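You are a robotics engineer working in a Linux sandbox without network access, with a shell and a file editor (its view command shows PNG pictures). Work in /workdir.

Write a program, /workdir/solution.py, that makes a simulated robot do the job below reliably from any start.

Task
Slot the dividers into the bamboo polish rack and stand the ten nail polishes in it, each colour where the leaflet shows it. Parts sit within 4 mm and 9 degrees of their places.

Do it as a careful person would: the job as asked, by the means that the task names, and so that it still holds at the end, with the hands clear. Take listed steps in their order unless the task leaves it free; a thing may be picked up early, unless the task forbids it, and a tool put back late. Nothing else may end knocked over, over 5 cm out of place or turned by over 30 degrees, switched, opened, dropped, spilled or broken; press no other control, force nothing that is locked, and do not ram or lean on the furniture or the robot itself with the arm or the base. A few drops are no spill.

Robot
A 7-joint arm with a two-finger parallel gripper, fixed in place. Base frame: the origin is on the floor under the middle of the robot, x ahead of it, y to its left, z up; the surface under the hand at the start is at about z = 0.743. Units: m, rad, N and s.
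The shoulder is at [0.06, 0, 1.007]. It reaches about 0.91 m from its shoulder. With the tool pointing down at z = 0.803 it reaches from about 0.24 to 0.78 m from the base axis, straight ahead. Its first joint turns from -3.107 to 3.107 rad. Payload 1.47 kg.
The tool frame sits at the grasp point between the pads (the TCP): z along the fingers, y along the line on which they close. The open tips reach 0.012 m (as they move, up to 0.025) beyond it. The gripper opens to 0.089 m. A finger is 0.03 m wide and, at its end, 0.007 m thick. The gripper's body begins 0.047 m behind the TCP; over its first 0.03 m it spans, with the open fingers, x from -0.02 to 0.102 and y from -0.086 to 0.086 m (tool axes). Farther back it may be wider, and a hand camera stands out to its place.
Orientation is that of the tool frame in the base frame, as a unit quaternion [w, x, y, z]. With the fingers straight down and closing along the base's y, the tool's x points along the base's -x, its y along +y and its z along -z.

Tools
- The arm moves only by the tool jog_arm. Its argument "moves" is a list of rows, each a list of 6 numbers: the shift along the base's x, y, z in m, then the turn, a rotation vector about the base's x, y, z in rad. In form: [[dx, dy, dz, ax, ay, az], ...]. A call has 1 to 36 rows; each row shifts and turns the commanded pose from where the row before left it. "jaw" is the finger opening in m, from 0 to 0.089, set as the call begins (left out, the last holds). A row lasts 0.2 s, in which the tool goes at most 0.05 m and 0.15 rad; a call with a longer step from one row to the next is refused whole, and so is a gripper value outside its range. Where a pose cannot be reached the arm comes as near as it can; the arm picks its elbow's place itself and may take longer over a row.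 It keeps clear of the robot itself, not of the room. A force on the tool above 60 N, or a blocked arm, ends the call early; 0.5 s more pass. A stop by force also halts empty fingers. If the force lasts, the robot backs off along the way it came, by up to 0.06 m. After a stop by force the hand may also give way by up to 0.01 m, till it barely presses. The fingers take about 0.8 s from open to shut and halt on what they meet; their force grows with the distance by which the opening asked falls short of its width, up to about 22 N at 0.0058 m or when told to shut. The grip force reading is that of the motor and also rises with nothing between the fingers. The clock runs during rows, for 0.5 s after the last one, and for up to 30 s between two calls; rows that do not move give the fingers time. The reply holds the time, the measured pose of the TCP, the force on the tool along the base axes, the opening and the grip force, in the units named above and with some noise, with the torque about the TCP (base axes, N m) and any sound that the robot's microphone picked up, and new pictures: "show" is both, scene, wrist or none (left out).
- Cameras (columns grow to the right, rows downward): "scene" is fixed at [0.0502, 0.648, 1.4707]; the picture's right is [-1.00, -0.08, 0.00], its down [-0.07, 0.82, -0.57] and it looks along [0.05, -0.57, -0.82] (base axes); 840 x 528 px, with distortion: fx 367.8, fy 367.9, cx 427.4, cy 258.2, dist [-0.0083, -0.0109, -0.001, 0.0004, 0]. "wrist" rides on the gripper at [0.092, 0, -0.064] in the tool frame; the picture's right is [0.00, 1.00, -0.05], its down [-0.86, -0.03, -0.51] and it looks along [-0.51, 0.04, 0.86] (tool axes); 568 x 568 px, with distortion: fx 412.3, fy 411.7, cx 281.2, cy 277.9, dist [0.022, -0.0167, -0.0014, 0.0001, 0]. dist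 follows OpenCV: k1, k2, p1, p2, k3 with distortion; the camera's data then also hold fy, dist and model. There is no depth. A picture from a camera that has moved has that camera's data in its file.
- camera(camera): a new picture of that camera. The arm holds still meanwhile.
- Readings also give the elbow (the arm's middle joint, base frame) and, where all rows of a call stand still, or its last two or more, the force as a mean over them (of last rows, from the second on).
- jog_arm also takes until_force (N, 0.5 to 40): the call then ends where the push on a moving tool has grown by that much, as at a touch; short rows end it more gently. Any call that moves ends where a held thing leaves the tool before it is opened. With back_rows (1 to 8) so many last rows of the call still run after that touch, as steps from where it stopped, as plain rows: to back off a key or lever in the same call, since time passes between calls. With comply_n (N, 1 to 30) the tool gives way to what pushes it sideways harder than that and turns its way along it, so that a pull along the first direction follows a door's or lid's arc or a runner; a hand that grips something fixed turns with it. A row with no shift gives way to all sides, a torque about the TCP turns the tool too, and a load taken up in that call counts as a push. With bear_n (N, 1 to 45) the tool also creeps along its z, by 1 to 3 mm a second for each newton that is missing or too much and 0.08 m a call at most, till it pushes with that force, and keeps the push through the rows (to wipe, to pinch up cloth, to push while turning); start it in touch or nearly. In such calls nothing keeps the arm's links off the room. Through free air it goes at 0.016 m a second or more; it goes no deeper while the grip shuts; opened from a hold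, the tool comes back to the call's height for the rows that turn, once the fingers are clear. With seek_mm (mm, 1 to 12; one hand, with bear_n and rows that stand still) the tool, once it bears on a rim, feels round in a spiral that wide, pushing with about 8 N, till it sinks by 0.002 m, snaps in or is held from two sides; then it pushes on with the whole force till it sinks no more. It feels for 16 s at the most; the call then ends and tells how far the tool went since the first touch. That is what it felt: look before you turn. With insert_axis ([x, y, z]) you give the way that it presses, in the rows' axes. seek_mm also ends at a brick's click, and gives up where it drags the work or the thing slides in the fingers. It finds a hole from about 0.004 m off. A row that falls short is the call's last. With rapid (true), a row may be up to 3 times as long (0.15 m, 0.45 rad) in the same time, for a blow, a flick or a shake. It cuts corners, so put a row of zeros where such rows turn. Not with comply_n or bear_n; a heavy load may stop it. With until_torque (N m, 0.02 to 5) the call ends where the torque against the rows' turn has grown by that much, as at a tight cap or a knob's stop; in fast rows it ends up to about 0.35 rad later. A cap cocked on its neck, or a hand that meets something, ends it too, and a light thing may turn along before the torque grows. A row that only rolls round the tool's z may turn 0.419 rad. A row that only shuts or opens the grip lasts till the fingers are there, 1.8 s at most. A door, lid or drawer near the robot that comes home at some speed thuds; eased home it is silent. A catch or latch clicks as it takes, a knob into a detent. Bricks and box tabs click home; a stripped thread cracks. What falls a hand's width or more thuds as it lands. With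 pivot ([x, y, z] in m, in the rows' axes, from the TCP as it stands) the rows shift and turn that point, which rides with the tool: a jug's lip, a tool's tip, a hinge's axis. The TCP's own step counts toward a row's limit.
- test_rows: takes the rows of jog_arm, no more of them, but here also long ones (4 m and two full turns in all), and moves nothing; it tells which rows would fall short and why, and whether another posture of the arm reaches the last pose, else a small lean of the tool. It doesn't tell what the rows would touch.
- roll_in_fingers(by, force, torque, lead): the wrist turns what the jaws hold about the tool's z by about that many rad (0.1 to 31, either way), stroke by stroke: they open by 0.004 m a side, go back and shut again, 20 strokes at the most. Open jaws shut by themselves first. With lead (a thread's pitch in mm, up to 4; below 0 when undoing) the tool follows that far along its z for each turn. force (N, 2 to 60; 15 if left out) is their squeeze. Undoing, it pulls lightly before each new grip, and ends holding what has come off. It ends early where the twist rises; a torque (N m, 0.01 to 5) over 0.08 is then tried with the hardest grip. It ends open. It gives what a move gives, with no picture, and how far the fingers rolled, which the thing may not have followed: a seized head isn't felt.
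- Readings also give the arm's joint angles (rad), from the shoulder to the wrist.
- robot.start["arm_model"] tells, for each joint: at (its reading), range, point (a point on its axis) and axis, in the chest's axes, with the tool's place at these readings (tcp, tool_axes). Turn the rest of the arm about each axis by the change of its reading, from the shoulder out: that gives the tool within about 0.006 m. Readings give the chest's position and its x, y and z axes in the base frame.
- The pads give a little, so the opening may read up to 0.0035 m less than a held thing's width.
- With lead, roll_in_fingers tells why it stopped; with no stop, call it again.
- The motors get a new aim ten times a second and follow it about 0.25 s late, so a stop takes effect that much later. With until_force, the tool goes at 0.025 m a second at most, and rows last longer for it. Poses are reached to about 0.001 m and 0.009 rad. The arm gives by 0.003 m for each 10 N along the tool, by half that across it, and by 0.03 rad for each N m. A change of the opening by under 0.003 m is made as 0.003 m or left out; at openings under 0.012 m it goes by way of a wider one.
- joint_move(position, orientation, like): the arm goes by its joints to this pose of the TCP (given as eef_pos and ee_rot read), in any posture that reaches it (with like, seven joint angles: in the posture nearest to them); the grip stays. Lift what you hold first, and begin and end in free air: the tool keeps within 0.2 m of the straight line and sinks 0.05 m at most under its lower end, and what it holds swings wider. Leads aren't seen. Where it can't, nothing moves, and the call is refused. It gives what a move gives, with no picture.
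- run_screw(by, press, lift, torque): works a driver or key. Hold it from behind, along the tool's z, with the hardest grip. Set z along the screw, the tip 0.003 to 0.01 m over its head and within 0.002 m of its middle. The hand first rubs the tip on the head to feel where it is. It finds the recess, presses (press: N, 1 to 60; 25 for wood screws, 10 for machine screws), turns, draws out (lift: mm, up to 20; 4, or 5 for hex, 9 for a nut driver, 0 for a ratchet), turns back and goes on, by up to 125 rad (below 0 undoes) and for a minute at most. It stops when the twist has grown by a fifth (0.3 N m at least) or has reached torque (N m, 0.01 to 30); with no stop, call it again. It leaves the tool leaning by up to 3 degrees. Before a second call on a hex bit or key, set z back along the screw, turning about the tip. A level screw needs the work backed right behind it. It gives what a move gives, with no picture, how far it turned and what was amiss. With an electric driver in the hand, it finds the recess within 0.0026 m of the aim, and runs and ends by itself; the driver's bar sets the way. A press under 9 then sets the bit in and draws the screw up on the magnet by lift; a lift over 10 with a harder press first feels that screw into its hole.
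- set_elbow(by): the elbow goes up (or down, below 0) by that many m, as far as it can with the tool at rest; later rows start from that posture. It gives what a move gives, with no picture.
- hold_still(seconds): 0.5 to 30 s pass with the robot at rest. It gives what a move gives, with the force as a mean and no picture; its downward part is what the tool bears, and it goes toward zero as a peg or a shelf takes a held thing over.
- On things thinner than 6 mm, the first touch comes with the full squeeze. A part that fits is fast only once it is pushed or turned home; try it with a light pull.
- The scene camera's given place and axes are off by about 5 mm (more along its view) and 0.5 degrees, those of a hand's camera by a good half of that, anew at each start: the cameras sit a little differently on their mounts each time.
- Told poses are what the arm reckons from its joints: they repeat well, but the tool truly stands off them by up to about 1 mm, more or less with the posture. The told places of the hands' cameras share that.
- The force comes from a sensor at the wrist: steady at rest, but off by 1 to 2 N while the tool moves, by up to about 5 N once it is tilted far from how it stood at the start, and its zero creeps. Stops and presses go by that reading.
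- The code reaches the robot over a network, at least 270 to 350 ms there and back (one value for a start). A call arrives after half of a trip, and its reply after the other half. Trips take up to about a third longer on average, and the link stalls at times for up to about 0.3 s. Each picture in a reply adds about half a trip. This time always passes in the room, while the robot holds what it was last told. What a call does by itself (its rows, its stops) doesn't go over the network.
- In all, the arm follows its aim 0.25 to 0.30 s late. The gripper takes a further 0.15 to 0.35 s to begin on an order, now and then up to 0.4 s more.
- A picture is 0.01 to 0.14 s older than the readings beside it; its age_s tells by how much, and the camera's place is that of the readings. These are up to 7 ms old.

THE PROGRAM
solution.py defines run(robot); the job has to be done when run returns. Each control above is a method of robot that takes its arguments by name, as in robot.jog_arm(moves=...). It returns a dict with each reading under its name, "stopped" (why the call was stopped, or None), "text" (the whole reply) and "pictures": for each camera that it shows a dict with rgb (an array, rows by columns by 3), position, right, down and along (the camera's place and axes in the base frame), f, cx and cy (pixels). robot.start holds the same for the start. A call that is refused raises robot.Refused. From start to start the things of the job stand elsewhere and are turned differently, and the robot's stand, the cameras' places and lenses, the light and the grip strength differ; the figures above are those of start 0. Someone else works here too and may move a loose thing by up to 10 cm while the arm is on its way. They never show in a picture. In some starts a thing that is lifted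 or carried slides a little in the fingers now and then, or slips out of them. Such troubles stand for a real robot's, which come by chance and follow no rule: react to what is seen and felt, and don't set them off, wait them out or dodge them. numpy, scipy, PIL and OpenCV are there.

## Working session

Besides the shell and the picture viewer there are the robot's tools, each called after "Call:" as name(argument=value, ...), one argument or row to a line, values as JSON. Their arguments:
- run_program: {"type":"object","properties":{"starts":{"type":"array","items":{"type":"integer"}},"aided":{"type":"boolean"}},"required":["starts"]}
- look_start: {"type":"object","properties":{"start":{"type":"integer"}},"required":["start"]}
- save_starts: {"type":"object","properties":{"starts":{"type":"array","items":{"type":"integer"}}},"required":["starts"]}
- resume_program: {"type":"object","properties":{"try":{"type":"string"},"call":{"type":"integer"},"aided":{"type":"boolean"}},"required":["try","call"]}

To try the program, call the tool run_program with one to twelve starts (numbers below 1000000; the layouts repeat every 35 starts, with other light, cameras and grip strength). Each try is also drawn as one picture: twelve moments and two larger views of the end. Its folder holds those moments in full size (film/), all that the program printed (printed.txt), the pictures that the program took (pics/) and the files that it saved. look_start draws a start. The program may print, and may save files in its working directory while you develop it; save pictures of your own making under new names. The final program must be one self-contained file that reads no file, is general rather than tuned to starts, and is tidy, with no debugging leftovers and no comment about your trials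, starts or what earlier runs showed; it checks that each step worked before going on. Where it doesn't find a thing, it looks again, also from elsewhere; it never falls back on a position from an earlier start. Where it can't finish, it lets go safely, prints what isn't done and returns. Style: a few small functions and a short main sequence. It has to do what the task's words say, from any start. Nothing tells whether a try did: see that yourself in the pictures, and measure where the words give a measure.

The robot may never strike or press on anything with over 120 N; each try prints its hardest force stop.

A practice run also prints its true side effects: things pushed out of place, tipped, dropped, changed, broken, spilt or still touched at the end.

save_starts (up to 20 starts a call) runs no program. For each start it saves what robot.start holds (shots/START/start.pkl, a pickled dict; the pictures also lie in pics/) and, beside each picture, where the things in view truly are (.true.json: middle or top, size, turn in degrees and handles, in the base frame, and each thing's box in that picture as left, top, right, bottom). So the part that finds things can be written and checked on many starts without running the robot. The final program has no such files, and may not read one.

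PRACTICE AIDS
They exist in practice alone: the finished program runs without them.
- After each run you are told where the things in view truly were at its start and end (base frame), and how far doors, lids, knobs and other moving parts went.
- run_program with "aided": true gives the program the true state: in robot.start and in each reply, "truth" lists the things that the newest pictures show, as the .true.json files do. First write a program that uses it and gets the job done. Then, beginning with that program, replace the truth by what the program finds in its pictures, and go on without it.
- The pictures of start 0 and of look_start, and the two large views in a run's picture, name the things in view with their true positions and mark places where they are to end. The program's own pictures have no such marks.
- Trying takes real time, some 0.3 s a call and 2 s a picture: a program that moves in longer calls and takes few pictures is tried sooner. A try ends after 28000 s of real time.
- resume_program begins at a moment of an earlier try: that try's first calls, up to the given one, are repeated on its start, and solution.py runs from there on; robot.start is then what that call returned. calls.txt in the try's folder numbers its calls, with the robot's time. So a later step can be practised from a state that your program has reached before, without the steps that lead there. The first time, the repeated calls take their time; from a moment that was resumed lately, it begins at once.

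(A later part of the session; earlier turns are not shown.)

```bash
cd /workdir/runs/004_start0; ls . pics film; cat calls.txt | cut -c1-200 | head -8; cut -c1-420 printed.txt | head -40
cat > /workdir/tmp/mont.py <<'E'
import sys,cv2,numpy as np
def montage(ims,cols,out,scale=1.0):
    h=max(i.shape[0] for i in ims); w=max(i.shape[1] for i in ims)
    rows=(len(ims)+cols-1)//cols
    M=np.zeros((rows*h,cols*w,3),np.uint8)
    for k,i in enumerate(ims):
        if i.ndim==2: i=np.dstack([i]*3)
        M[k//cols*h:k//cols*h+i.shape[0],k%cols*w:k%cols*w+i.shape[1]]=i
    if scale!=1: M=cv2.resize(M,None,fx=scale,fy=scale,interpolation=cv2.INTER_AREA if scale<1 else cv2.INTER_CUBIC)
    cv2.imwrite(out,M)
if __name__=='__main__':
    montage([cv2.imread(f) for f in sys.argv[4:]],int(sys.argv[2]),sys.argv[1],float(sys.argv[3]))
E
python3 /workdir/tmp/mont.py /workdir/tmp/m.jpg 3 1 $(ls pics/*wrist.png | head -9)
```

```text
.:
calls.txt
film
film.png
pics
printed.txt
solution.py

film:
00_0s.png
01_5s.png
02_5s.png
03_12s.png
04_19s.png
05_25s.png
06_25s.png
07_30s.png
08_35s.png
09_41s.png
10_41s.png
11_45s.png

pics:
000_scene.json
000_scene.png
000_wrist.json
000_wrist.png
002_wrist.json
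002_wrist.png
004_wrist.json
004_wrist.png
007_wrist.json
007_wrist.png
009_wrist.json
009_wrist.png
012_wrist.json
012_wrist.png
014_wrist.json
014_wrist.png
017_wrist.json
017_wrist.png
020_wrist.json
020_wrist.png
022_scene.json
022_scene.png
022_wrist.json
022_wrist.png
024_wrist.json
024_wrist.png
026_wrist.json
026_wrist.png
029_wrist.json
029_wrist.png
031_wrist.json
031_wrist.png
034_wrist.json
034_wrist.png
1 0.2 s test_rows
2 2.6 s jog_arm
3 3.0 s test_rows
4 5.1 s jog_arm
5 5.6 s test_rows
6 7.9 s jog_arm
7 8.4 s test_rows
8 11.6 s jog_arm
['Refused', 'start']
dict_keys(['stopped', 'text', 'time_s', 'eef_pos', 'ee_rot', 'ft_force', 'moment', 'finger_gap', 'grip_force', 'joint angles', 'elbow', 'chest position', 'chest axes', 'truth', 'pictures', 'arm_model'])
[{'name': 'bamboo polish rack', 'centre': [0.52, 0.317, 0.759], 'size': [0.192, 0.087, 0.033], 'yaw': -103.0, 'tilt': 0, 'foot_top_z': [0.743, 0.776]}, {'name': 'long divider', 'centre': [0.709, 0.193, 0.764], 'size': [0.179, 0.003, 0.035], 'yaw': 137.0, 'tilt': 0, 'foot_top_z': [0.747, 0.782]}, {'name': 'short divider', 'centre': [0.332, 0.559, 0.764], 'size': [0.073, 0.003, 0.035], 'yaw': 142.0, 'tilt': 0, 'foot_to
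{'stopped': None, 'text': 'every row is in reach', 'every row is in reach': '', 'truth': [{'name': 'bamboo polish rack', 'centre': [0.52, 0.317, 0.759], 'size': [0.192, 0.087, 0.033], 'yaw': -103.0, 'tilt': 0, 'foot_top_z': [0.743, 0.776]}, {'name': 'long divider', 'centre': [0.709, 0.193, 0.764], 'size': [0.179, 0.003, 0.035], 'yaw': 137.0, 'tilt': 0, 'foot_top_z': [0.747, 0.782]}, {'name': 'short divider', 'centre'
1.7845864295959473 [0.45503712 0.29690463 1.0618    ] {'stopped': None, 'text': "time_s: 2.6\neef_pos: [0.4552, 0.2963, 1.0619]\nee_rot: [0.001, -0.149, 0.989, -0.002]\nft_force: [-0.1, -0.1, -0.1]\nmoment: [0.02, -0.01, 0.0]\nfinger_gap: 0.0888\ngrip_force: 0.0\njoint angles: [2.471, -0.318, -1.63, 1.702, -0.323, 1.428, -2.555]\nelbow: [0.1661, -0.0169, 1.2838]\njoints allow a turn about the tool's z of: [5.76, -1.0
{'stopped': None, 'text': 'every row is in reach', 'every row is in reach': '', 'truth': [{'name': 'bamboo polish rack', 'centre': [0.52, 0.317, 0.759], 'size': [0.192, 0.087, 0.033], 'yaw': -103.0, 'tilt': 0, 'foot_top_z': [0.743, 0.776]}, {'name': 'long divider', 'centre': [0.709, 0.193, 0.764], 'size': [0.179, 0.003, 0.035], 'yaw': 137.0, 'tilt': 0, 'foot_top_z': [0.747, 0.782]}, {'name': 'short divider', 'centre'
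1.7149090766906738 [0.52382135 0.31818208 0.89674   ] {'stopped': None, 'text': "time_s: 5.1\neef_pos: [0.5235, 0.3184, 0.8966]\nee_rot: [0.001, -0.149, 0.989, -0.001]\nft_force: [0.1, -0.1, 0.1]\nmoment: [0.02, 0.02, 0.0]\nfinger_gap: 0.0888\ngrip_force: 0.1\njoint angles: [2.871, -0.658, -2.047, 1.73, -0.639, 1.157, -2.431]\nelbow: [0.264, -0.0081, 1.2239]\njoints allow a turn about the tool's z of: [5.585, -0.873]
{'stopped': None, 'text': 'would fall short: row 3 (row 3: joint 1 at its end (1 is at the shoulder); short by 0.021 m and 0.14 rad; another posture of the arm reaches the last pose)', 'would fall short': 'row 3 (row 3: joint 1 at its end (1 is at the shoulder); short by 0.021 m and 0.14 rad; another posture of the arm reaches the last pose)', 'truth': [{'name': 'bamboo polish rack', 'centre': [0.52, 0.317, 0.759], '
1.9355177879333496 [0.57497893 0.33400698 0.86430166] {'stopped': None, 'text': "time_s: 7.9\neef_pos: [0.558, 0.3285, 0.8754]\nee_rot: [-0.131, -0.147, 0.98, -0.021]\nft_force: [0.3, 0.1, 0.0]\nmoment: [-0.03, 0.05, -0.02]\nfinger_gap: 0.0888\ngrip_force: 0.0\njoint angles: [3.063, -1.253, -1.696, 1.117, -1.054, 1.803, -2.395]\nelbow: [0.344, 0.0298, 1.0922]\nout of reach, approached as far as the arm can: row 3 (ro
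{'stopped': None, 'text': 'every row is in reach', 'every row is in reach': '', 'truth': [{'name': 'bamboo polish rack', 'centre': [0.52, 0.317, 0.759], 'size': [0.192, 0.087, 0.033], 'yaw': -103.0, 'tilt': 0, 'foot_top_z': [0.743, 0.776]}, {'name': 'long divider', 'centre': [0.709, 0.193, 0.764], 'size': [0.179, 0.003, 0.035], 'yaw': 137.0, 'tilt': 0, 'foot_top_z': [0.747, 0.782]}, {'name': 'short divider', 'centre'
2.2084803581237793 [0.48541047 0.32473489 0.8736477 ] {'stopped': None, 'text': "time_s: 11.6\neef_pos: [0.4686, 0.319, 0.8839]\nee_rot: [0.262, 0.107, 0.959, -0.028]\nft_force: [-0.4, -0.5, 0.4]\nmoment: [0.1, -0.01, 0.09]\nfinger_gap: 0.0888\ngrip_force: 0.0\njoint angles: [2.641, -0.892, -1.569, 2.169, -1.515, 1.363, -1.206]\nelbow: [0.2849, -0.0629, 1.1909]\njoints allow a turn about the tool's z of: [4.189, -1.7
{'stopped': None, 'text': 'every row is in reach', 'every row is in reach': '', 'truth': [{'name': 'bamboo polish rack', 'centre': [0.52, 0.317, 0.759], 'size': [0.192, 0.087, 0.033], 'yaw': -103.0, 'tilt': 0, 'foot_top_z': [0.743, 0.776]}, {'name': 'long divider', 'centre': [0.709, 0.193, 0.764], 'size': [0.179, 0.003, 0.035], 'yaw': 137.0, 'tilt': 0, 'foot_top_z': [0.747, 0.782]}, {'name': 'short divider', 'centre'
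2.3877813816070557 [0.51909119 0.31310461 0.89674   ] {'stopped': None, 'text': "time_s: 15.5\neef_pos: [0.5022, 0.3074, 0.9076]\nee_rot: [0.04, 0.783, 0.618, -0.051]\nft_force: [0.0, -0.2, 0.0]\nmoment: [0.03, 0.02, 0.0]\nfinger_gap: 0.0888\ngrip_force: 0.0\njoint angles: [2.791, -0.946, -1.703, 1.662, -0.967, 1.538, -0.119]\nelbow: [0.305, -0.0341, 1.1729]\njoints allow a turn about the tool's z of: [3.316, -2.967]
{'stopped': None, 'text': 'every row is in reach', 'every row is in reach': '', 'truth': [{'name': 'bamboo polish rack', 'centre': [0.52, 0.317, 0.759], 'size': [0.192, 0.087, 0.033], 'yaw': -103.0, 'tilt': 0, 'foot_top_z': [0.743, 0.776]}, {'name': 'long divider', 'centre': [0.709, 0.193, 0.764], 'size': [0.179, 0.003, 0.035], 'yaw': 137.0, 'tilt': 0, 'foot_top_z': [0.747, 0.782]}, {'name': 'short divider', 'centre'
2.1718595027923584 [0.51998053 0.31700432 0.8790015 ] {'stopped': None, 'text': "time_s: 19.4\neef_pos: [0.5033, 0.311, 0.8895]\nee_rot: [-0.014, 0.987, -0.108, -0.116]\nft_force: [0.0, 0.2, 0.1]\nmoment: [-0.03, 0.01, 0.0]\nfinger_gap: 0.0888\ngrip_force: 0.1\njoint angles: [2.791, -0.864, -1.901, 1.632, -0.621, 1.356, 1.211]\nelbow: [0.2969, -0.034, 1.1839]\njoints allow a turn about the tool's z of: [2.094, -4.538
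{'stopped': None, 'text': 'every row is in reach', 'every row is in reach': '', 'truth': [{'name': 'bamboo polish rack', 'centre': [0.52, 0.317, 0.759], 'size': [0.192, 0.087, 0.033], 'yaw': -103.0, 'tilt': 0, 'foot_top_z': [0.743, 0.776]}, {'name': 'long divider', 'centre': [0.709, 0.193, 0.764], 'size': [0.179, 0.003, 0.035], 'yaw': 137.0, 'tilt': 0, 'foot_top_z': [0.747, 0.782]}, {'name': 'short divider', 'centre'
3.434177875518799 [0.45503712 0.29690463 1.0618    ] {'stopped': None, 'text': "time_s: 25.0\neef_pos: [0.439, 0.2903, 1.0719]\nee_rot: [0.065, -0.147, 0.987, 0.008]\nft_force: [-0.1, -0.2, -0.1]\nmoment: [0.03, -0.02, 0.01]\nfinger_gap: 0.0888\ngrip_force: 0.1\njoint angles: [2.222, 0.614, -1.915, 1.855, 0.583, 1.396, 3.053]\nelbow: [0.0059, 0.1531, 1.2571]\njoints allow a turn about the tool's z of: [0.349, -6.283]
{'stopped': None, 'text': 'every row is in reach', 'every row is in reach': '', 'truth': [{'name': 'bamboo polish rack', 'centre': [0.52, 0.317, 0.759], 'size': [0.192, 0.087, 0.033], 'yaw': -103.0, 'tilt': 0, 'foot_top_z': [0.743, 0.776]}, {'name': 'long divider', 'centre': [0.709, 0.193, 0.764], 'size': [0.179, 0.003, 0.035], 'yaw': 137.0, 'tilt': 0, 'foot_top_z': [0.747, 0.782]}, {'name': 'short divider', 'centre'
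1.9080729484558105 [0.55, 0.4, 1.05] {'stopped': None, 'text': "time_s: 27.5\neef_pos: [0.533, 0.3926, 1.06]\nee_rot: [0.297, -0.281, 0.908, 0.092]\nft_force: [-0.4, -0.1, 1.4]\nmoment: [-0.03, 0.03, 0.05]\nfinger_gap: 0.0888\ngrip_force: 0.1\njoint angles: [2.066, 0.634, -1.613, 1.911, 0.953, 0.742, 2.641]\nelbow: [0.0241, 0.176, 1.244]\njoints allow a turn about the tool's z of: [0.524, -6.283]\nchest position: [0.
{'stopped': None, 'text': 'every row is in reach', 'every row is in reach': '', 'truth': [{'name': 'bamboo polish rack', 'centre': [0.52, 0.317, 0.759], 'size': [0.192, 0.087, 0.033], 'yaw': -103.0, 'tilt': 0, 'foot_top_z': [0.743, 0.776]}, {'name': 'long divider', 'centre': [0.709, 0.193, 0.764], 'size': [0.179, 0.003, 0.035], 'yaw': 137.0, 'tilt': 0, 'foot_top_z': [0.747, 0.782]}, {'name': 'short divider', 'centre'
2.1864547729492188 [0.62, 0.48, 1.0] {'stopped': None, 'text': "time_s: 29.6\neef_pos: [0.6036, 0.4736, 1.0088]\nee_rot: [0.341, -0.276, 0.892, 0.106]\nft_force: [-0.7, -0.1, 1.3]\nmoment: [-0.02, -0.01, 0.04]\nfinger_gap: 0.0888\ngrip_force: 0.1\njoint angles: [1.637, 0.815, -1.199, 1.604, 1.141, 0.6, 2.621]\nelbow: [0.094, 0.2289, 1.1941]\njoints allow a turn about the tool's z of: [0.524, -6.283]\nchest position: 
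{'stopped': None, 'text': 'every row is in reach', 'every row is in reach': '', 'truth': [{'name': 'bamboo polish rack', 'centre': [0.52, 0.317, 0.759], 'size': [0.192, 0.087, 0.033], 'yaw': -103.0, 'tilt': 0, 'foot_top_z': [0.743, 0.776]}, {'name': 'long divider', 'centre': [0.709, 0.193, 0.764], 'size': [0.179, 0.003, 0.035], 'yaw': 137.0, 'tilt': 0, 'foot_top_z': [0.747, 0.782]}, {'name': 'short divider', 'centre'
1.9980826377868652 [0.65280475 0.18736167 0.91950519] {'stopped': None, 'text': "time_s: 32.9\neef_pos: [0.6361, 0.1797, 0.9282]\nee_rot: [0.214, -0.049, 0.976, 0.009]\nft_force: [-0.5, -0.4, 0.6]\nmoment: [0.07, -0.04, 0.06]\nfinger_gap: 0.0888\ngrip_force: 0.2\njoint angles: [1.497, 0.784, -1.377, 1.943, 1.028, 0.773, 2.723]\nelbow: [0.1269, 0.209, 1.2079]\njoints allow a turn about the tool's z of: [0.349, -6.283]
{'stopped': None, 'text': 'would fall short: row 4, 5, 6, 7 (row 4: joint 7 at its end (1 is at the shoulder); short by 0.008 m and 0.122 rad; another posture of the arm reaches the last pose)', 'would fall short': 'row 4, 5, 6, 7 (row 4: joint 7 at its end (1 is at the shoulder); short by 0.008 m and 0.122 rad; another posture of the arm reaches the last pose)', 'truth': [{'name': 'bamboo polish rack', 'centre': [0.
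1.5036964416503906 [0.71192676 0.19027344 0.90174   ] {'stopped': None, 'text': "time_s: 35.1\neef_pos: [0.6627, 0.1817, 0.921]\nee_rot: [0.149, 0.14, 0.979, -0.006]\nft_force: [-0.3, -0.3, 0.2]\nmoment: [0.06, -0.04, 0.04]\nfinger_gap: 0.0888\ngrip_force: 0.0\njoint angles: [1.293, 1.513, -1.843, 1.641, 1.546, 1.543, 3.067]\nelbow: [0.189, 0.2671, 1.038]\nout of reach, approached as far as the arm can: row 4 (row 4:
{'stopped': None, 'text': "would fall short: row 8, 11, 12 (row 8: the arm would meet the robot's body; short by 0.019 m and 0.07 rad; another posture of the arm reaches the last pose)", 'would fall short': "row 8, 11, 12 (row 8: the arm would meet the robot's body; short by 0.019 m and 0.07 rad; another posture of the arm reaches the last pose)", 'truth': [{'name': 'bamboo polish rack', 'centre': [0.52, 0.317, 0.759
2.2084500789642334 [0.35703639 0.50747644 0.91792684] {'stopped': None, 'text': "time_s: 38.4\neef_pos: [0.439, 0.3806, 0.9309]\nee_rot: [0.231, -0.345, 0.906, 0.086]\nft_force: [-0.1, 0.1, 1.1]\nmoment: [-0.04, 0.02, 0.04]\nfinger_gap: 0.0888\ngrip_force: 0.1\njoint angles: [2.082, 1.721, -1.953, 2.229, 1.826, 1.621, 2.358]\nelbow: [-0.0411, 0.2789, 0.982]\nout of reach, approached as far as the arm can: row 8 (row 
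{'stopped': None, 'text': "would fall short: row 3, 4 (row 3: the arm would meet the robot's body; short by 0.013 m and 0.0 rad; another posture of the arm reaches the last pose)", 'would fall short': "row 3, 4 (row 3: the arm would meet the robot's body; short by 0.013 m and 0.0 rad; another posture of the arm reaches the last pose)", 'truth': [{'name': 'bamboo polish rack', 'centre': [0.52, 0.317, 0.759], 'size': [
1.5014419555664062 [0.24703639 0.40247644 0.93792684] {'stopped': None, 'text': "time_s: 40.6\neef_pos: [0.366, 0.3108, 0.9436]\nee_rot: [0.231, -0.345, 0.906, 0.087]\nft_force: [-0.1, -0.2, 0.8]\nmoment: [0.01, 0.02, 0.06]\nfinger_gap: 0.0888\ngrip_force: 0.1\njoint angles: [2.142, 2.058, -2.164, 2.555, 1.841, 1.99, 2.339]\nelbow: [-0.0508, 0.253, 0.896]\nout of reach, approached as far as the arm can: row 3 (row 3:
{'stopped': None, 'text': 'every row is in reach', 'every row is in reach': '', 'truth': [{'name': 'bamboo polish rack', 'centre': [0.52, 0.317, 0.759], 'size': [0.192, 0.087, 0.033], 'yaw': -103.0, 'tilt': 0, 'foot_top_z': [0.743, 0.776]}, {'name': 'long divider', 'centre': [0.709, 0.193, 0.764], 'size': [0.179, 0.003, 0.035], 'yaw': 137.0, 'tilt': 0, 'foot_top_z': [0.747, 0.782]}, {'name': 'short divider', 'centre'
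1.6723566055297852 [0.30938661 0.47345174 0.92040597] {'stopped': None, 'text': "time_s: 43.1\neef_pos: [0.4291, 0.3812, 0.9264]\nee_rot: [-0.033, -0.363, 0.93, -0.051]\nft_force: [0.0, -0.2, -0.2]\nmoment: [0.03, 0.02, 0.0]\nfinger_gap: 0.0888\ngrip_force: 0.0\njoint angles: [1.731, 1.583, -2.014, 1.623, 1.428, 2.047, 2.445]\nelbow: [0.0599, 0.2969, 1.0258]\njoints allow a turn about the tool's z of: [0.524, -5.585]
every row is in reach
every row is in reach
would fall short: row 7 (row 7: joint 7 at its end (1 is at the shoulder); short by 0.02 m and 0.017 rad; no clear posture reaches the last pose from here; it does with the tool turned by [0.506, -0.052, 0.087] rad about the base axes)
would fall short: row 7, 8 (row 7: joint 7 at its end (1 is at the shoulder); short by 0.013 m and 0.017 rad; no clear posture reaches the last pose from here; it does with the tool turned by [0.332, -0.401, 0.017] rad about the base axes)
would fall short: row 7, 8, 9 (row 7: joint 7 at its end (1 is at the shoulder); short by 0.04 m and 0.035 rad; no clear posture reaches the last pose from here)
```

View /workdir/tmp/m.jpg

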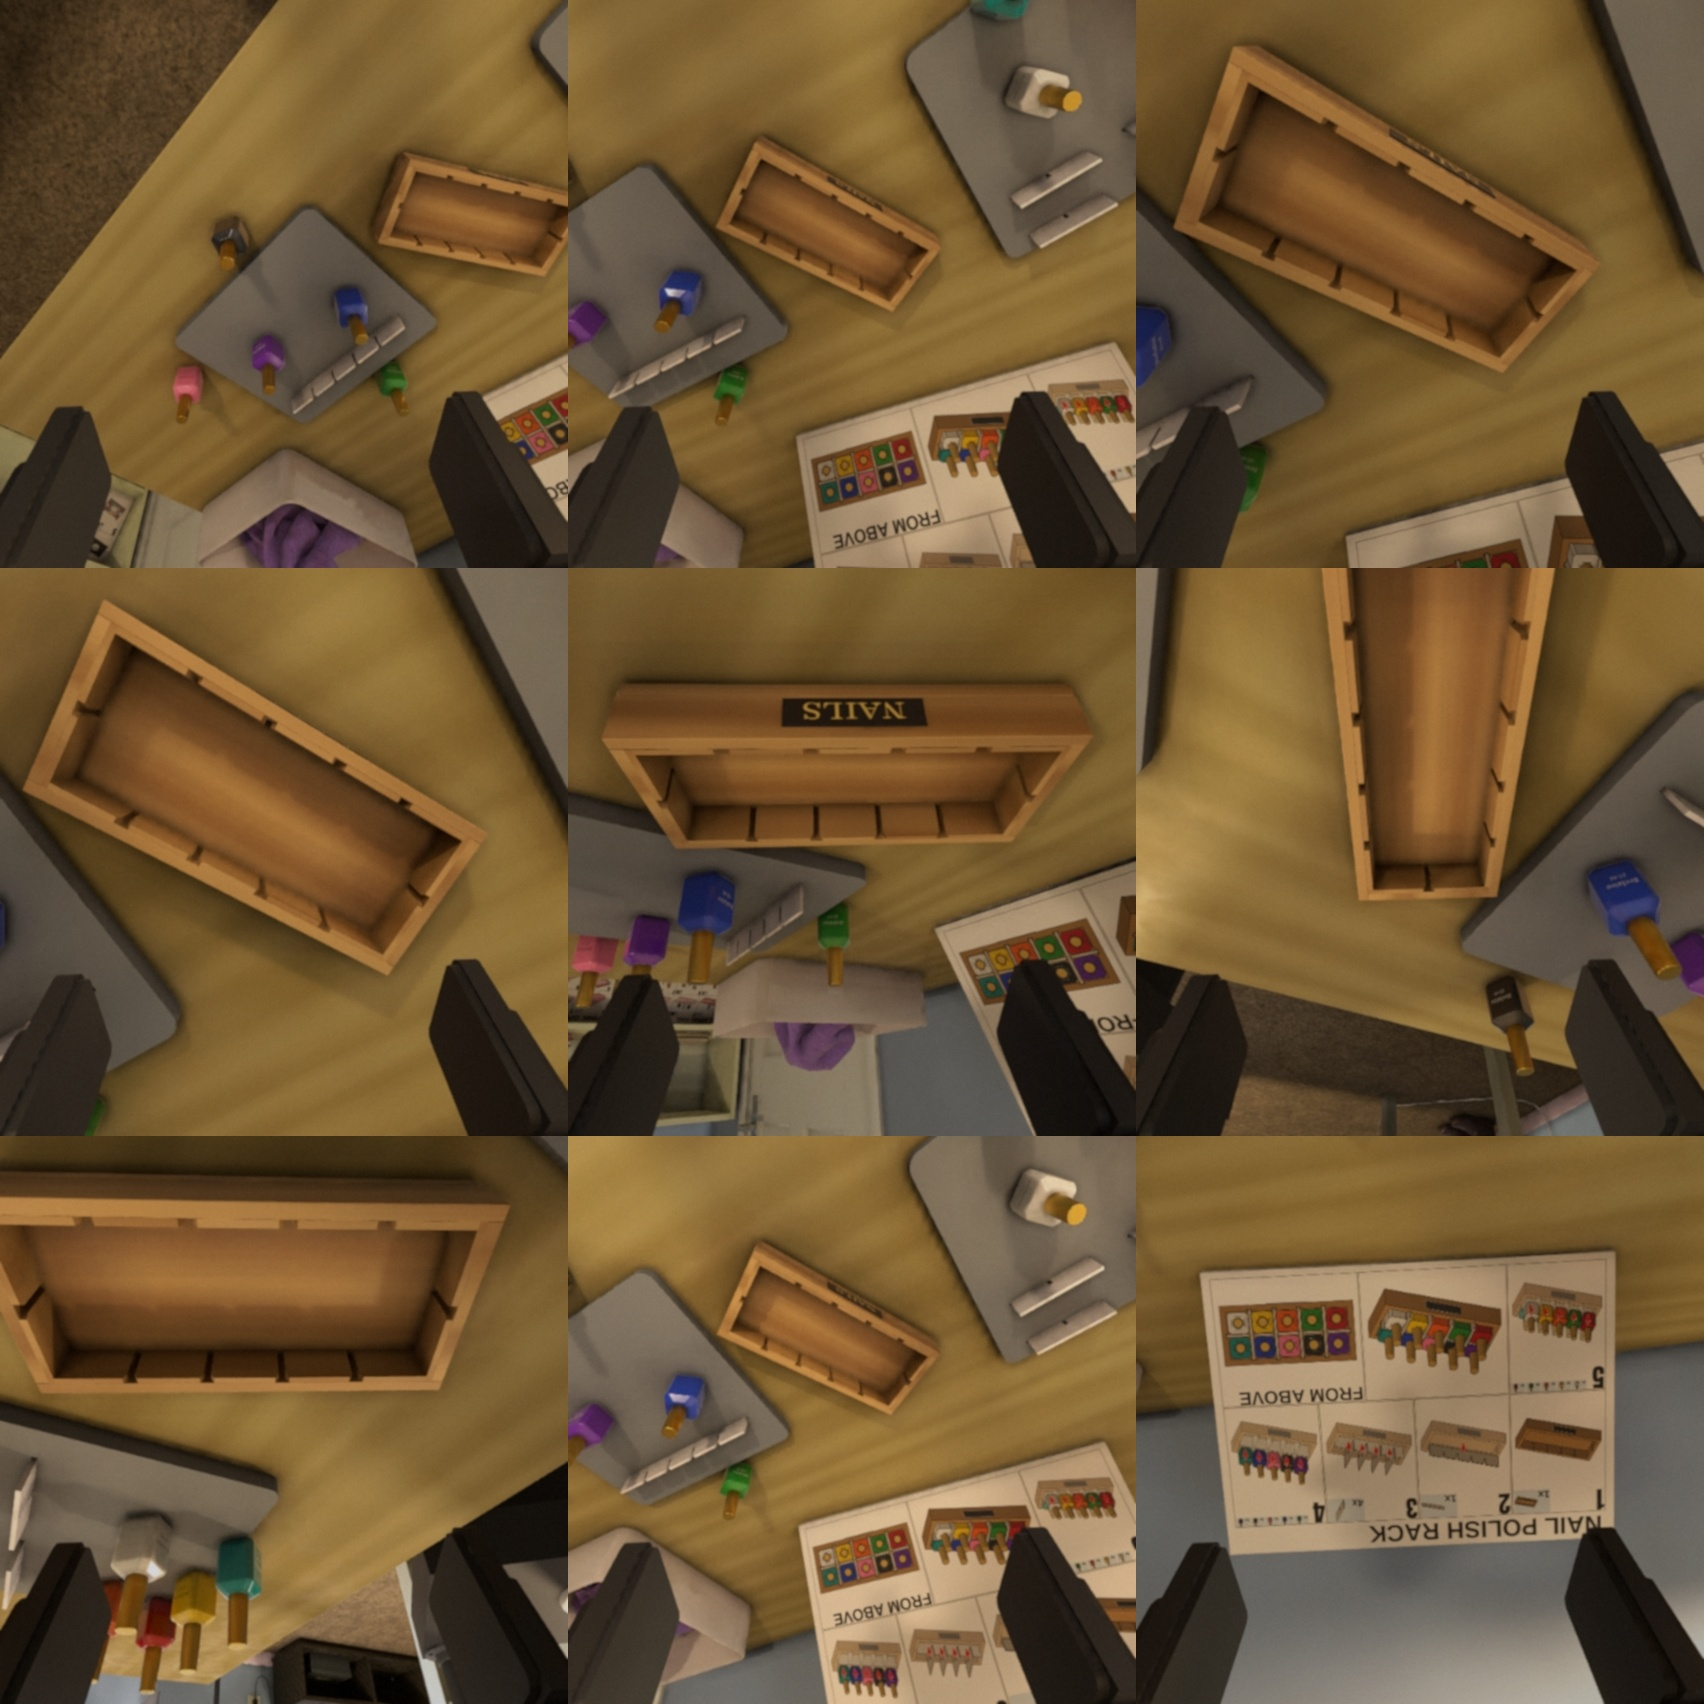

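```bash
cd /workdir/runs/004_start0; python3 - <<'E'
import cv2,sys
sys.path.insert(0,'/workdir/tmp')
from mont import montage
a=cv2.imread('pics/022_wrist.png')[::-1,::-1]
cv2.imwrite('/workdir/tmp/a.jpg',cv2.resize(a[100:540],None,fx=2.6,fy=2.6,interpolation=cv2.INTER_CUBIC))
montage([cv2.imread(f'pics/{n:03d}_wrist.png') for n in (24,26,29,34)],2,'/workdir/tmp/m.jpg',1.3)
E
```

```text
(no output)
```

View /workdir/tmp/a.jpg

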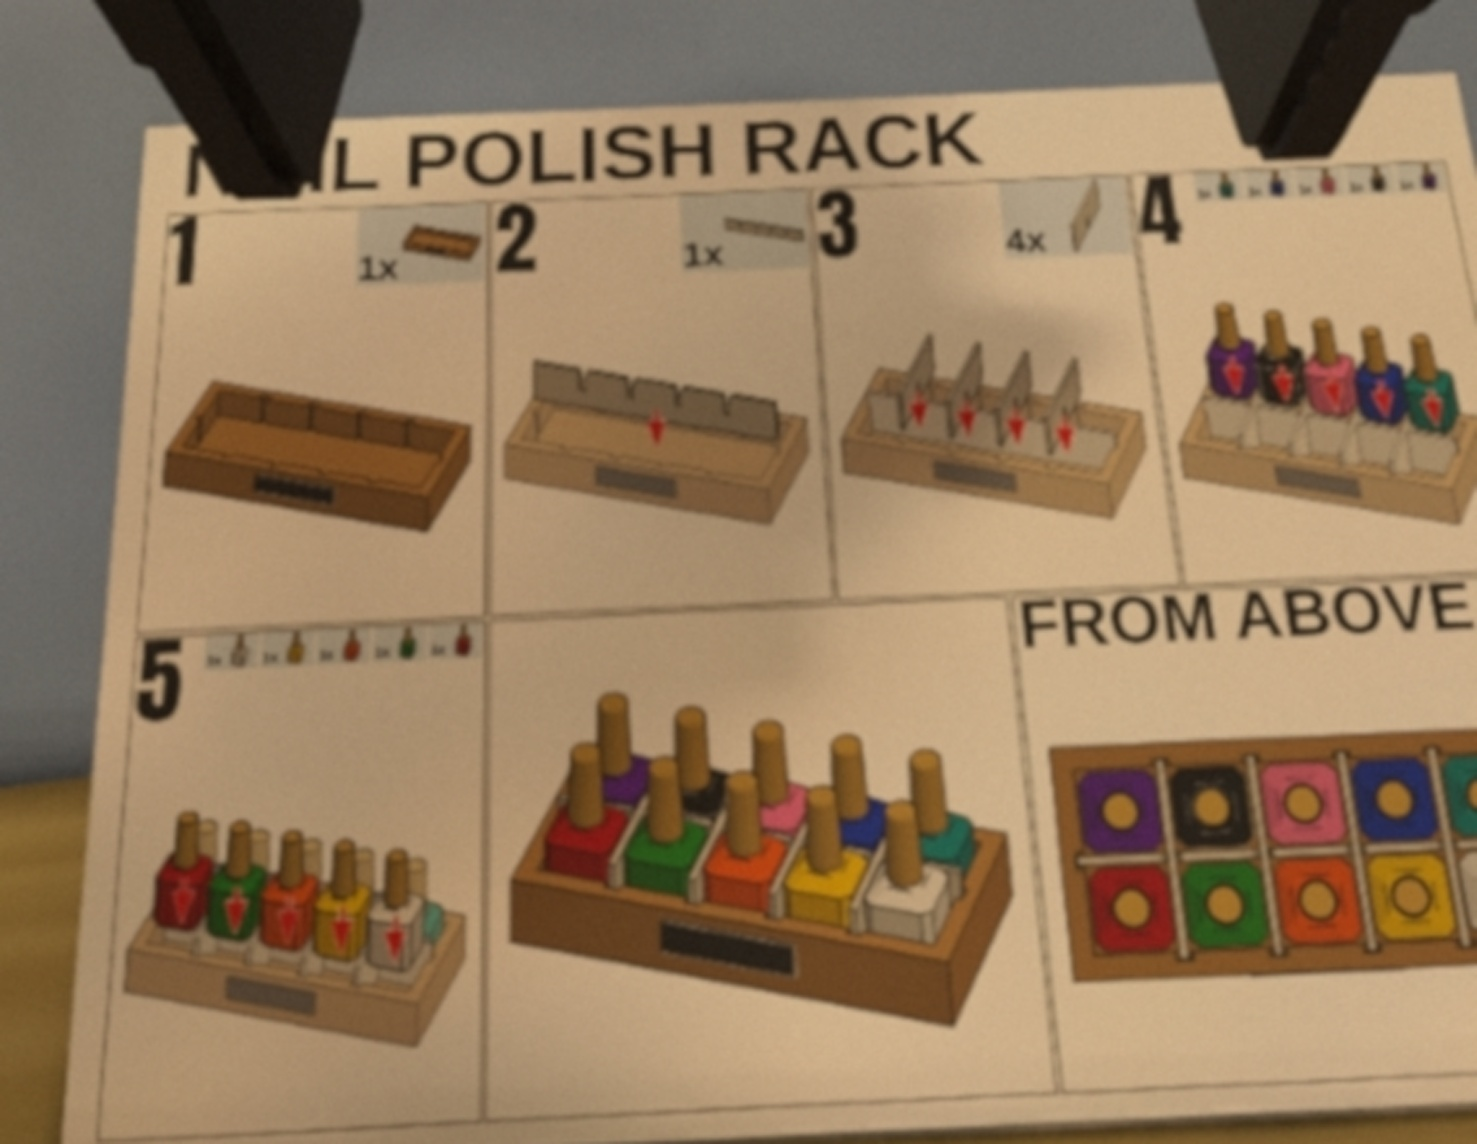

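View /workdir/tmp/m.jpg

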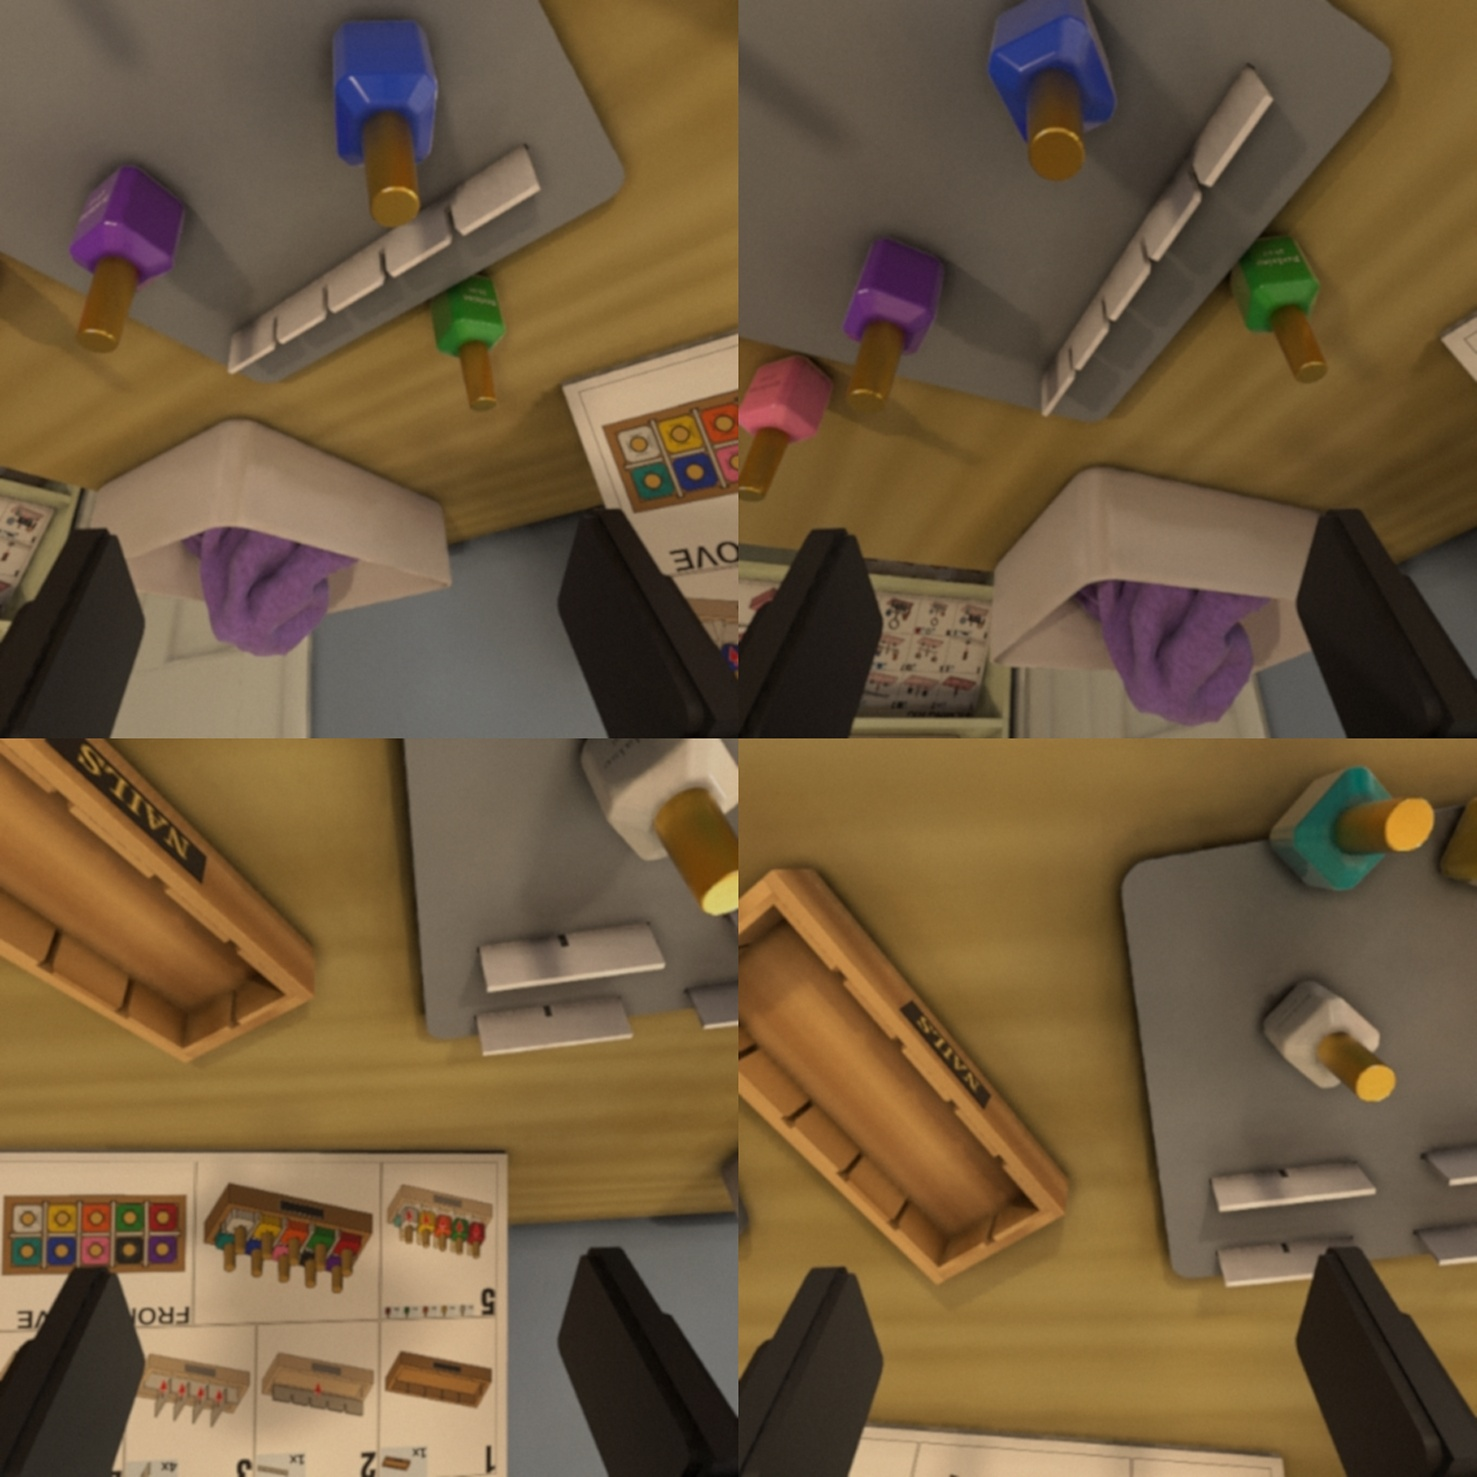

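Call:
save_starts(
  starts=[35,39,43,66,70,74,101,1004],
)

```text
shots/35: start.pkl, pics/000_scene.true.json, pics/000_wrist.true.json
shots/39: start.pkl, pics/000_scene.true.json, pics/000_wrist.true.json
shots/43: start.pkl, pics/000_scene.true.json, pics/000_wrist.true.json
shots/66: start.pkl, pics/000_scene.true.json, pics/000_wrist.true.json
shots/70: start.pkl, pics/000_scene.true.json, pics/000_wrist.true.json
shots/74: start.pkl, pics/000_scene.true.json, pics/000_wrist.true.json
shots/101: start.pkl, pics/000_scene.true.json, pics/000_wrist.true.json
shots/1004: start.pkl, pics/000_scene.true.json, pics/000_wrist.true.json
```

```bash
cd /workdir; python3 - <<'E'
import json,pickle,numpy as np
for s in (0,35,70,4,39,74,8,43,31,66,101,24,1004):
    T=json.load(open(f'shots/{s}/pics/000_scene.true.json'))['things']
    print(s,T[0]['centre'],T[0]['size'],T[0]['yaw'],T[1]['centre'],[(t['name'][:3],*t['centre'][:2],t['tilt']) for t in T[6:9]],sum(t['tilt']>0 for t in T))
for s in range(35):
    d=pickle.load(open(f'shots/{s}/start.pkl','rb'));w=d['pictures']['wrist']
    T=json.load(open(f'shots/{s}/pics/000_scene.true.json'))['things']
    def pd(t):
        a=np.radians(t['yaw']);c=np.array(t['centre'][:2])-[.06,0]
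        return round(abs(-c[0]*np.sin(a)+c[1]*np.cos(a)),3).item(),round(abs(c[0]*np.cos(a)+c[1]*np.sin(a)),2).item()
    print(s,d['pictures']['scene']['position'].round(2),(w['position']-d['eef_pos']).round(3),w['along'].round(2),w['right'].round(2),'tab',T[0]['foot_top_z'][0],'long',pd(T[1]),'short',max(pd(t) for t in T[2:6]))
E
cat > solution.py <<'E'
import numpy as np, json, time
from scipy.spatial.transform import Rotation as Rot
SH=np.array([0.06,0,1.007])
def Rq(q): return Rot.from_quat([q[1],q[2],q[3],q[0]]).as_matrix()
def qR(R):
    q=Rot.from_matrix(R).as_quat(); return [float(v) for v in (q[3],q[0],q[1],q[2])]
def tool(heading,lean):
    return Rot.from_euler('ZYX',[heading,-lean,np.pi]).as_matrix()
def posture(p,R):
    c=p-0.247*R[:,2]-SH
    out=c-R[:,2]*(c@R[:,2]); out/=np.linalg.norm(out)
    w=c-0.076*out; d=np.linalg.norm(w)
    j7=-np.arctan2(out@R[:,1],out@R[:,0])
    a,b=0.2977,0.3512
    el=np.arccos(np.clip((a*a+b*b-d*d)/(2*a*b),-1,1)); sh=np.arccos(np.clip((a*a+d*d-b*b)/(2*a*d),-1,1))
    j2=np.arccos(w[2]/d)-sh-0.1773
    j4=np.pi-el+0.4
    j1=np.arctan2(w[1],w[0])
    F=Rot.from_euler('ZY',[j1,j2+0.1773+np.pi-el+0.2225]).as_matrix()
    z=F.T@R[:,2]
    return d,[float(v) for v in (j1,j2,0,j4,np.arctan2(z[1],z[0]),np.arccos(z[2]),j7)]
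def run(robot):
    st=robot.start; truth={}
    def note(r):
        for t in r.get('truth',[]): truth[t['name']+str(t['centre'])]=t
    note(st)
    print(np.round(posture(np.array(st['eef_pos']),Rq(st['ee_rot']))[1],2),st['joint angles'])
    def go(p,R):
        t=time.time(); d,q=posture(p,R)
        try: r=robot.joint_move(position=[float(v) for v in p],orientation=qR(R),like=q)
        except robot.Refused as e:
            print('refused',d,e); return
        t1=time.time()
        c=robot.camera(camera='wrist'); note(c)
        print('%.1f %.1f'%(t1-t,time.time()-t1),r['time_s'],round(d,3),np.round(q,2),r['joint angles'],np.round((r['eef_pos']-p)*1000,1),np.round(Rot.from_matrix(Rq(r['ee_rot'])@R.T).as_rotvec(),3),r['stopped'])
        return r,c
    for az in np.radians([0,20,40,60,80]):
        x=go(np.array([0.06+0.6*np.cos(az),0.6*np.sin(az),1.08]),tool(az,0.5))
    print(x[0]['text']);print(x[1]['text'],x[1].keys())
    for h in (0,1.2,2.4,-1.2,-2.4):
        go(np.array([0.52,0.317,0.93]),tool(0.6+h,0.2))
    for r in (0.68,0.7,0.71,0.72,0.73):
        go(np.array([0.06+r*np.cos(0.6),r*np.sin(0.6),0.87]),tool(0.6,0))
    json.dump(list(truth.values()),open('truth.json','w'))
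E
```

```text
0 [0.52, 0.317, 0.759] [0.192, 0.087, 0.033] -103.0 [0.709, 0.193, 0.764] [('pur', 0.682, 0.1, 0), ('bla', 0.537, 0.065, 0), ('pin', 0.738, 0.0, 0)] 0
35 [0.52, 0.317, 0.759] [0.192, 0.087, 0.033] -103.0 [0.709, 0.193, 0.764] [('pur', 0.682, 0.1, 0), ('bla', 0.537, 0.065, 0), ('pin', 0.738, 0.0, 0)] 0
70 [0.52, 0.317, 0.759] [0.192, 0.087, 0.033] -103.0 [0.709, 0.193, 0.764] [('pur', 0.682, 0.1, 0), ('bla', 0.537, 0.065, 0), ('pin', 0.738, 0.0, 0)] 0
4 [0.558, 0.237, 0.761] [0.191, 0.086, 0.033] -170.0 [0.788, 0.112, 0.765] [('bla', 0.68, -0.004, 0), ('pin', 0.677, -0.119, 0), ('pur', 0.362, 0.461, 0)] 1
39 [0.558, 0.237, 0.761] [0.191, 0.086, 0.033] -170.0 [0.788, 0.112, 0.765] [('bla', 0.68, -0.004, 0), ('pin', 0.677, -0.119, 0), ('pur', 0.362, 0.461, 0)] 1
74 [0.558, 0.237, 0.761] [0.191, 0.086, 0.033] -170.0 [0.788, 0.112, 0.765] [('bla', 0.68, -0.004, 0), ('pin', 0.677, -0.119, 0), ('pur', 0.362, 0.461, 0)] 1
8 [0.644, -0.23, 0.757] [0.203, 0.091, 0.035] -87.0 [0.695, -0.51, 0.762] [('bla', 0.581, 0.041, 0), ('pin', 0.509, -0.543, 0), ('pur', 0.589, -0.592, 0)] 0
43 [0.644, -0.23, 0.757] [0.203, 0.091, 0.035] -87.0 [0.695, -0.51, 0.762] [('bla', 0.581, 0.041, 0), ('pin', 0.509, -0.543, 0), ('pur', 0.589, -0.592, 0)] 0
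31 [0.529, 0.195, 0.759] [0.193, 0.087, 0.033] -55.0 [0.763, 0.111, 0.764] [('yel', 0.33, 0.372, 0), ('blu', 0.814, 0.024, 0), ('tea', 0.456, 0.173, 90)] 4
66 [0.529, 0.195, 0.759] [0.193, 0.087, 0.033] -55.0 [0.763, 0.111, 0.764] [('yel', 0.33, 0.372, 0), ('blu', 0.814, 0.024, 0), ('tea', 0.425, 0.196, 90)] 4
101 [0.529, 0.195, 0.759] [0.193, 0.087, 0.033] -55.0 [0.763, 0.111, 0.764] [('yel', 0.329, 0.372, 0), ('blu', 0.814, 0.024, 0), ('tea', 0.44, 0.186, 90)] 4
24 [0.578, 0.219, 0.765] [0.191, 0.086, 0.033] 54.0 [0.813, 0.158, 0.77] [('pin', 0.766, -0.106, 0), ('bla', 0.757, 0.087, 0), ('ora', 0.306, 0.441, 0)] 0
1004 [0.578, 0.219, 0.765] [0.191, 0.086, 0.033] 54.0 [0.813, 0.158, 0.77] [('pin', 0.766, -0.106, 0), ('bla', 0.757, 0.087, 0), ('ora', 0.306, 0.441, 0)] 0
0 [0.05 0.65 1.47] [-0.092 -0.001  0.064] [ 0.51  0.04 -0.86] [0.   1.   0.05] tab 0.743 long (0.584, 0.34) short (0.656, 0.13)
1 [0.4  0.65 1.31] [-0.091  0.002  0.066] [ 0.48 -0.06 -0.87] [-0.04  0.99 -0.1 ] tab 0.738 long (0.603, 0.32) short (0.585, 0.31)
2 [0.4  0.65 1.31] [-0.085 -0.001  0.066] [ 0.56 -0.02 -0.83] [-0.02  1.   -0.04] tab 0.743 long (0.597, 0.38) short (0.621, 0.08)
3 [0.22 0.65 1.46] [-0.09   0.004  0.069] [ 0.58  0.04 -0.81] [0.01 1.   0.06] tab 0.734 long (0.574, 0.55) short (0.68, 0.12)
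4 [ 0.4  -0.65  1.47] [-0.09   0.001  0.063] [ 0.55 -0.07 -0.83] [ 0.01  1.   -0.08] tab 0.744 long (0.594, 0.44) short (0.616, 0.2)
5 [ 0.4  -0.5   1.47] [-0.091  0.001  0.067] [ 0.5   0.07 -0.86] [0.04 0.99 0.1 ] tab 0.736 long (0.571, 0.41) short (0.603, 0.16)
6 [0.22 0.5  1.47] [-0.085 -0.001  0.066] [ 0.52  0.07 -0.85] [-0.02  1.    0.07] tab 0.74 long (0.507, 0.52) short (0.579, 0.21)
7 [0.4  0.5  1.48] [-0.086 -0.005  0.064] [ 0.54  0.   -0.84] [0.08 1.   0.05] tab 0.745 long (0.627, 0.35) short (0.556, 0.41)
8 [ 0.4  -0.65  1.47] [-0.089  0.004  0.067] [ 0.51  0.03 -0.86] [-0.06  1.   -0.01] tab 0.739 long (0.751, 0.32) short (0.627, 0.13)
9 [0.05 0.65 1.48] [-0.095  0.005  0.07 ] [ 0.54 -0.02 -0.84] [0.09 0.99 0.04] tab 0.745 long (0.652, 0.43) short (0.69, 0.13)
10 [0.05 0.65 1.48] [-0.084 -0.002  0.065] [ 0.58  0.   -0.81] [-0.05  1.   -0.03] tab 0.747 long (0.538, 0.44) short (0.563, 0.28)
11 [0.4  0.65 1.47] [-0.093 -0.001  0.065] [ 0.53  0.01 -0.85] [0.04 1.   0.04] tab 0.741 long (0.665, 0.42) short (0.698, 0.01)
12 [0.22 0.5  1.47] [-0.09 -0.    0.07] [ 0.56 -0.05 -0.83] [ 0.06  1.   -0.02] tab 0.736 long (0.711, 0.3) short (0.693, 0.19)
13 [0.22 0.5  1.46] [-0.091  0.001  0.063] [ 0.48 -0.06 -0.88] [-0.06  0.99 -0.1 ] tab 0.733 long (0.587, 0.29) short (0.564, 0.24)
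14 [0.4  0.65 1.3 ] [-0.087 -0.006  0.07 ] [ 0.47  0.04 -0.88] [-0.01  1.    0.05] tab 0.73 long (0.629, 0.18) short (0.549, 0.4)
15 [0.05 0.65 1.31] [-0.091  0.     0.064] [ 0.58 -0.02 -0.81] [-0.04  1.   -0.05] tab 0.737 long (0.576, 0.35) short (0.629, 0.25)
16 [0.22 0.5  1.47] [-0.093  0.001  0.068] [ 0.48 -0.02 -0.87] [-0.02  1.   -0.03] tab 0.74 long (0.579, 0.53) short (0.655, 0.18)
17 [0.4 0.5 1.3] [-0.093  0.001  0.068] [ 0.55 -0.   -0.83] [0.06 1.   0.04] tab 0.734 long (0.563, 0.31) short (0.544, 0.31)
18 [0.22 0.5  1.3 ] [-0.093 -0.003  0.068] [ 0.49 -0.04 -0.87] [ 0.03  1.   -0.03] tab 0.731 long (0.555, 0.51) short (0.649, 0.21)
19 [0.22 0.65 1.46] [-0.086  0.003  0.069] [ 0.56 -0.06 -0.83] [ 0.    1.   -0.07] tab 0.732 long (0.561, 0.49) short (0.663, 0.35)
20 [0.4  0.65 1.47] [-0.093 -0.005  0.07 ] [ 0.53  0.05 -0.85] [-0.11  0.99 -0.01] tab 0.741 long (0.617, 0.39) short (0.7, 0.19)
21 [0.4  0.5  1.48] [-0.09   0.002  0.068] [ 0.49  0.04 -0.87] [-0.11  0.99 -0.01] tab 0.747 long (0.676, 0.13) short (0.64, 0.39)
22 [0.4 0.5 1.3] [-0.089 -0.006  0.068] [ 0.45 -0.01 -0.9 ] [0.05 1.   0.02] tab 0.732 long (0.691, 0.15) short (0.612, 0.29)
23 [0.4  0.65 1.32] [-0.087  0.003  0.066] [ 0.5   0.05 -0.86] [0.04 1.   0.09] tab 0.749 long (0.54, 0.4) short (0.595, 0.32)
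24 [0.05 0.65 1.48] [-0.09   0.002  0.068] [ 0.55  0.04 -0.84] [-0.07  1.   -0.  ] tab 0.749 long (0.503, 0.58) short (0.673, 0.11)
25 [0.4  0.65 1.48] [-0.087 -0.001  0.069] [ 0.56  0.   -0.83] [0.06 1.   0.04] tab 0.746 long (0.509, 0.45) short (0.593, 0.22)
26 [0.22 0.5  1.47] [-0.088 -0.004  0.067] [ 0.57 -0.06 -0.82] [-0.04  0.99 -0.1 ] tab 0.736 long (0.727, 0.17) short (0.699, 0.2)
27 [0.4  0.65 1.47] [-0.084 -0.005  0.063] [ 0.53  0.06 -0.85] [-0.06  1.    0.03] tab 0.735 long (0.689, 0.36) short (0.69, 0.14)
28 [0.05 0.5  1.47] [-0.096 -0.003  0.07 ] [ 0.57 -0.06 -0.82] [-0.01  1.   -0.09] tab 0.737 long (0.492, 0.39) short (0.543, 0.14)
29 [ 0.4  -0.5   1.46] [-0.085  0.001  0.065] [ 0.57 -0.05 -0.82] [ 0.08  1.   -0.01] tab 0.732 long (0.47, 0.5) short (0.597, 0.02)
30 [0.4  0.65 1.3 ] [-0.086 -0.003  0.065] [ 0.53 -0.01 -0.85] [-0.02  1.   -0.03] tab 0.731 long (0.564, 0.33) short (0.532, 0.25)
31 [0.4  0.5  1.31] [-0.091  0.002  0.066] [ 0.5   0.07 -0.87] [0.02 1.   0.09] tab 0.742 long (0.503, 0.5) short (0.577, 0.11)
32 [0.4  0.5  1.46] [-0.09   0.004  0.063] [ 0.47  0.04 -0.88] [-0.1   0.99 -0.01] tab 0.732 long (0.72, 0.28) short (0.704, 0.06)
33 [ 0.4  -0.5   1.46] [-0.088  0.004  0.063] [ 0.52 -0.   -0.85] [0.09 1.   0.05] tab 0.735 long (0.61, 0.45) short (0.643, 0.07)
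34 [0.22 0.5  1.47] [-0.092 -0.001  0.064] [ 0.58 -0.06 -0.81] [ 0.08  1.   -0.02] tab 0.742 long (0.547, 0.36) short (0.597, 0.29)
```

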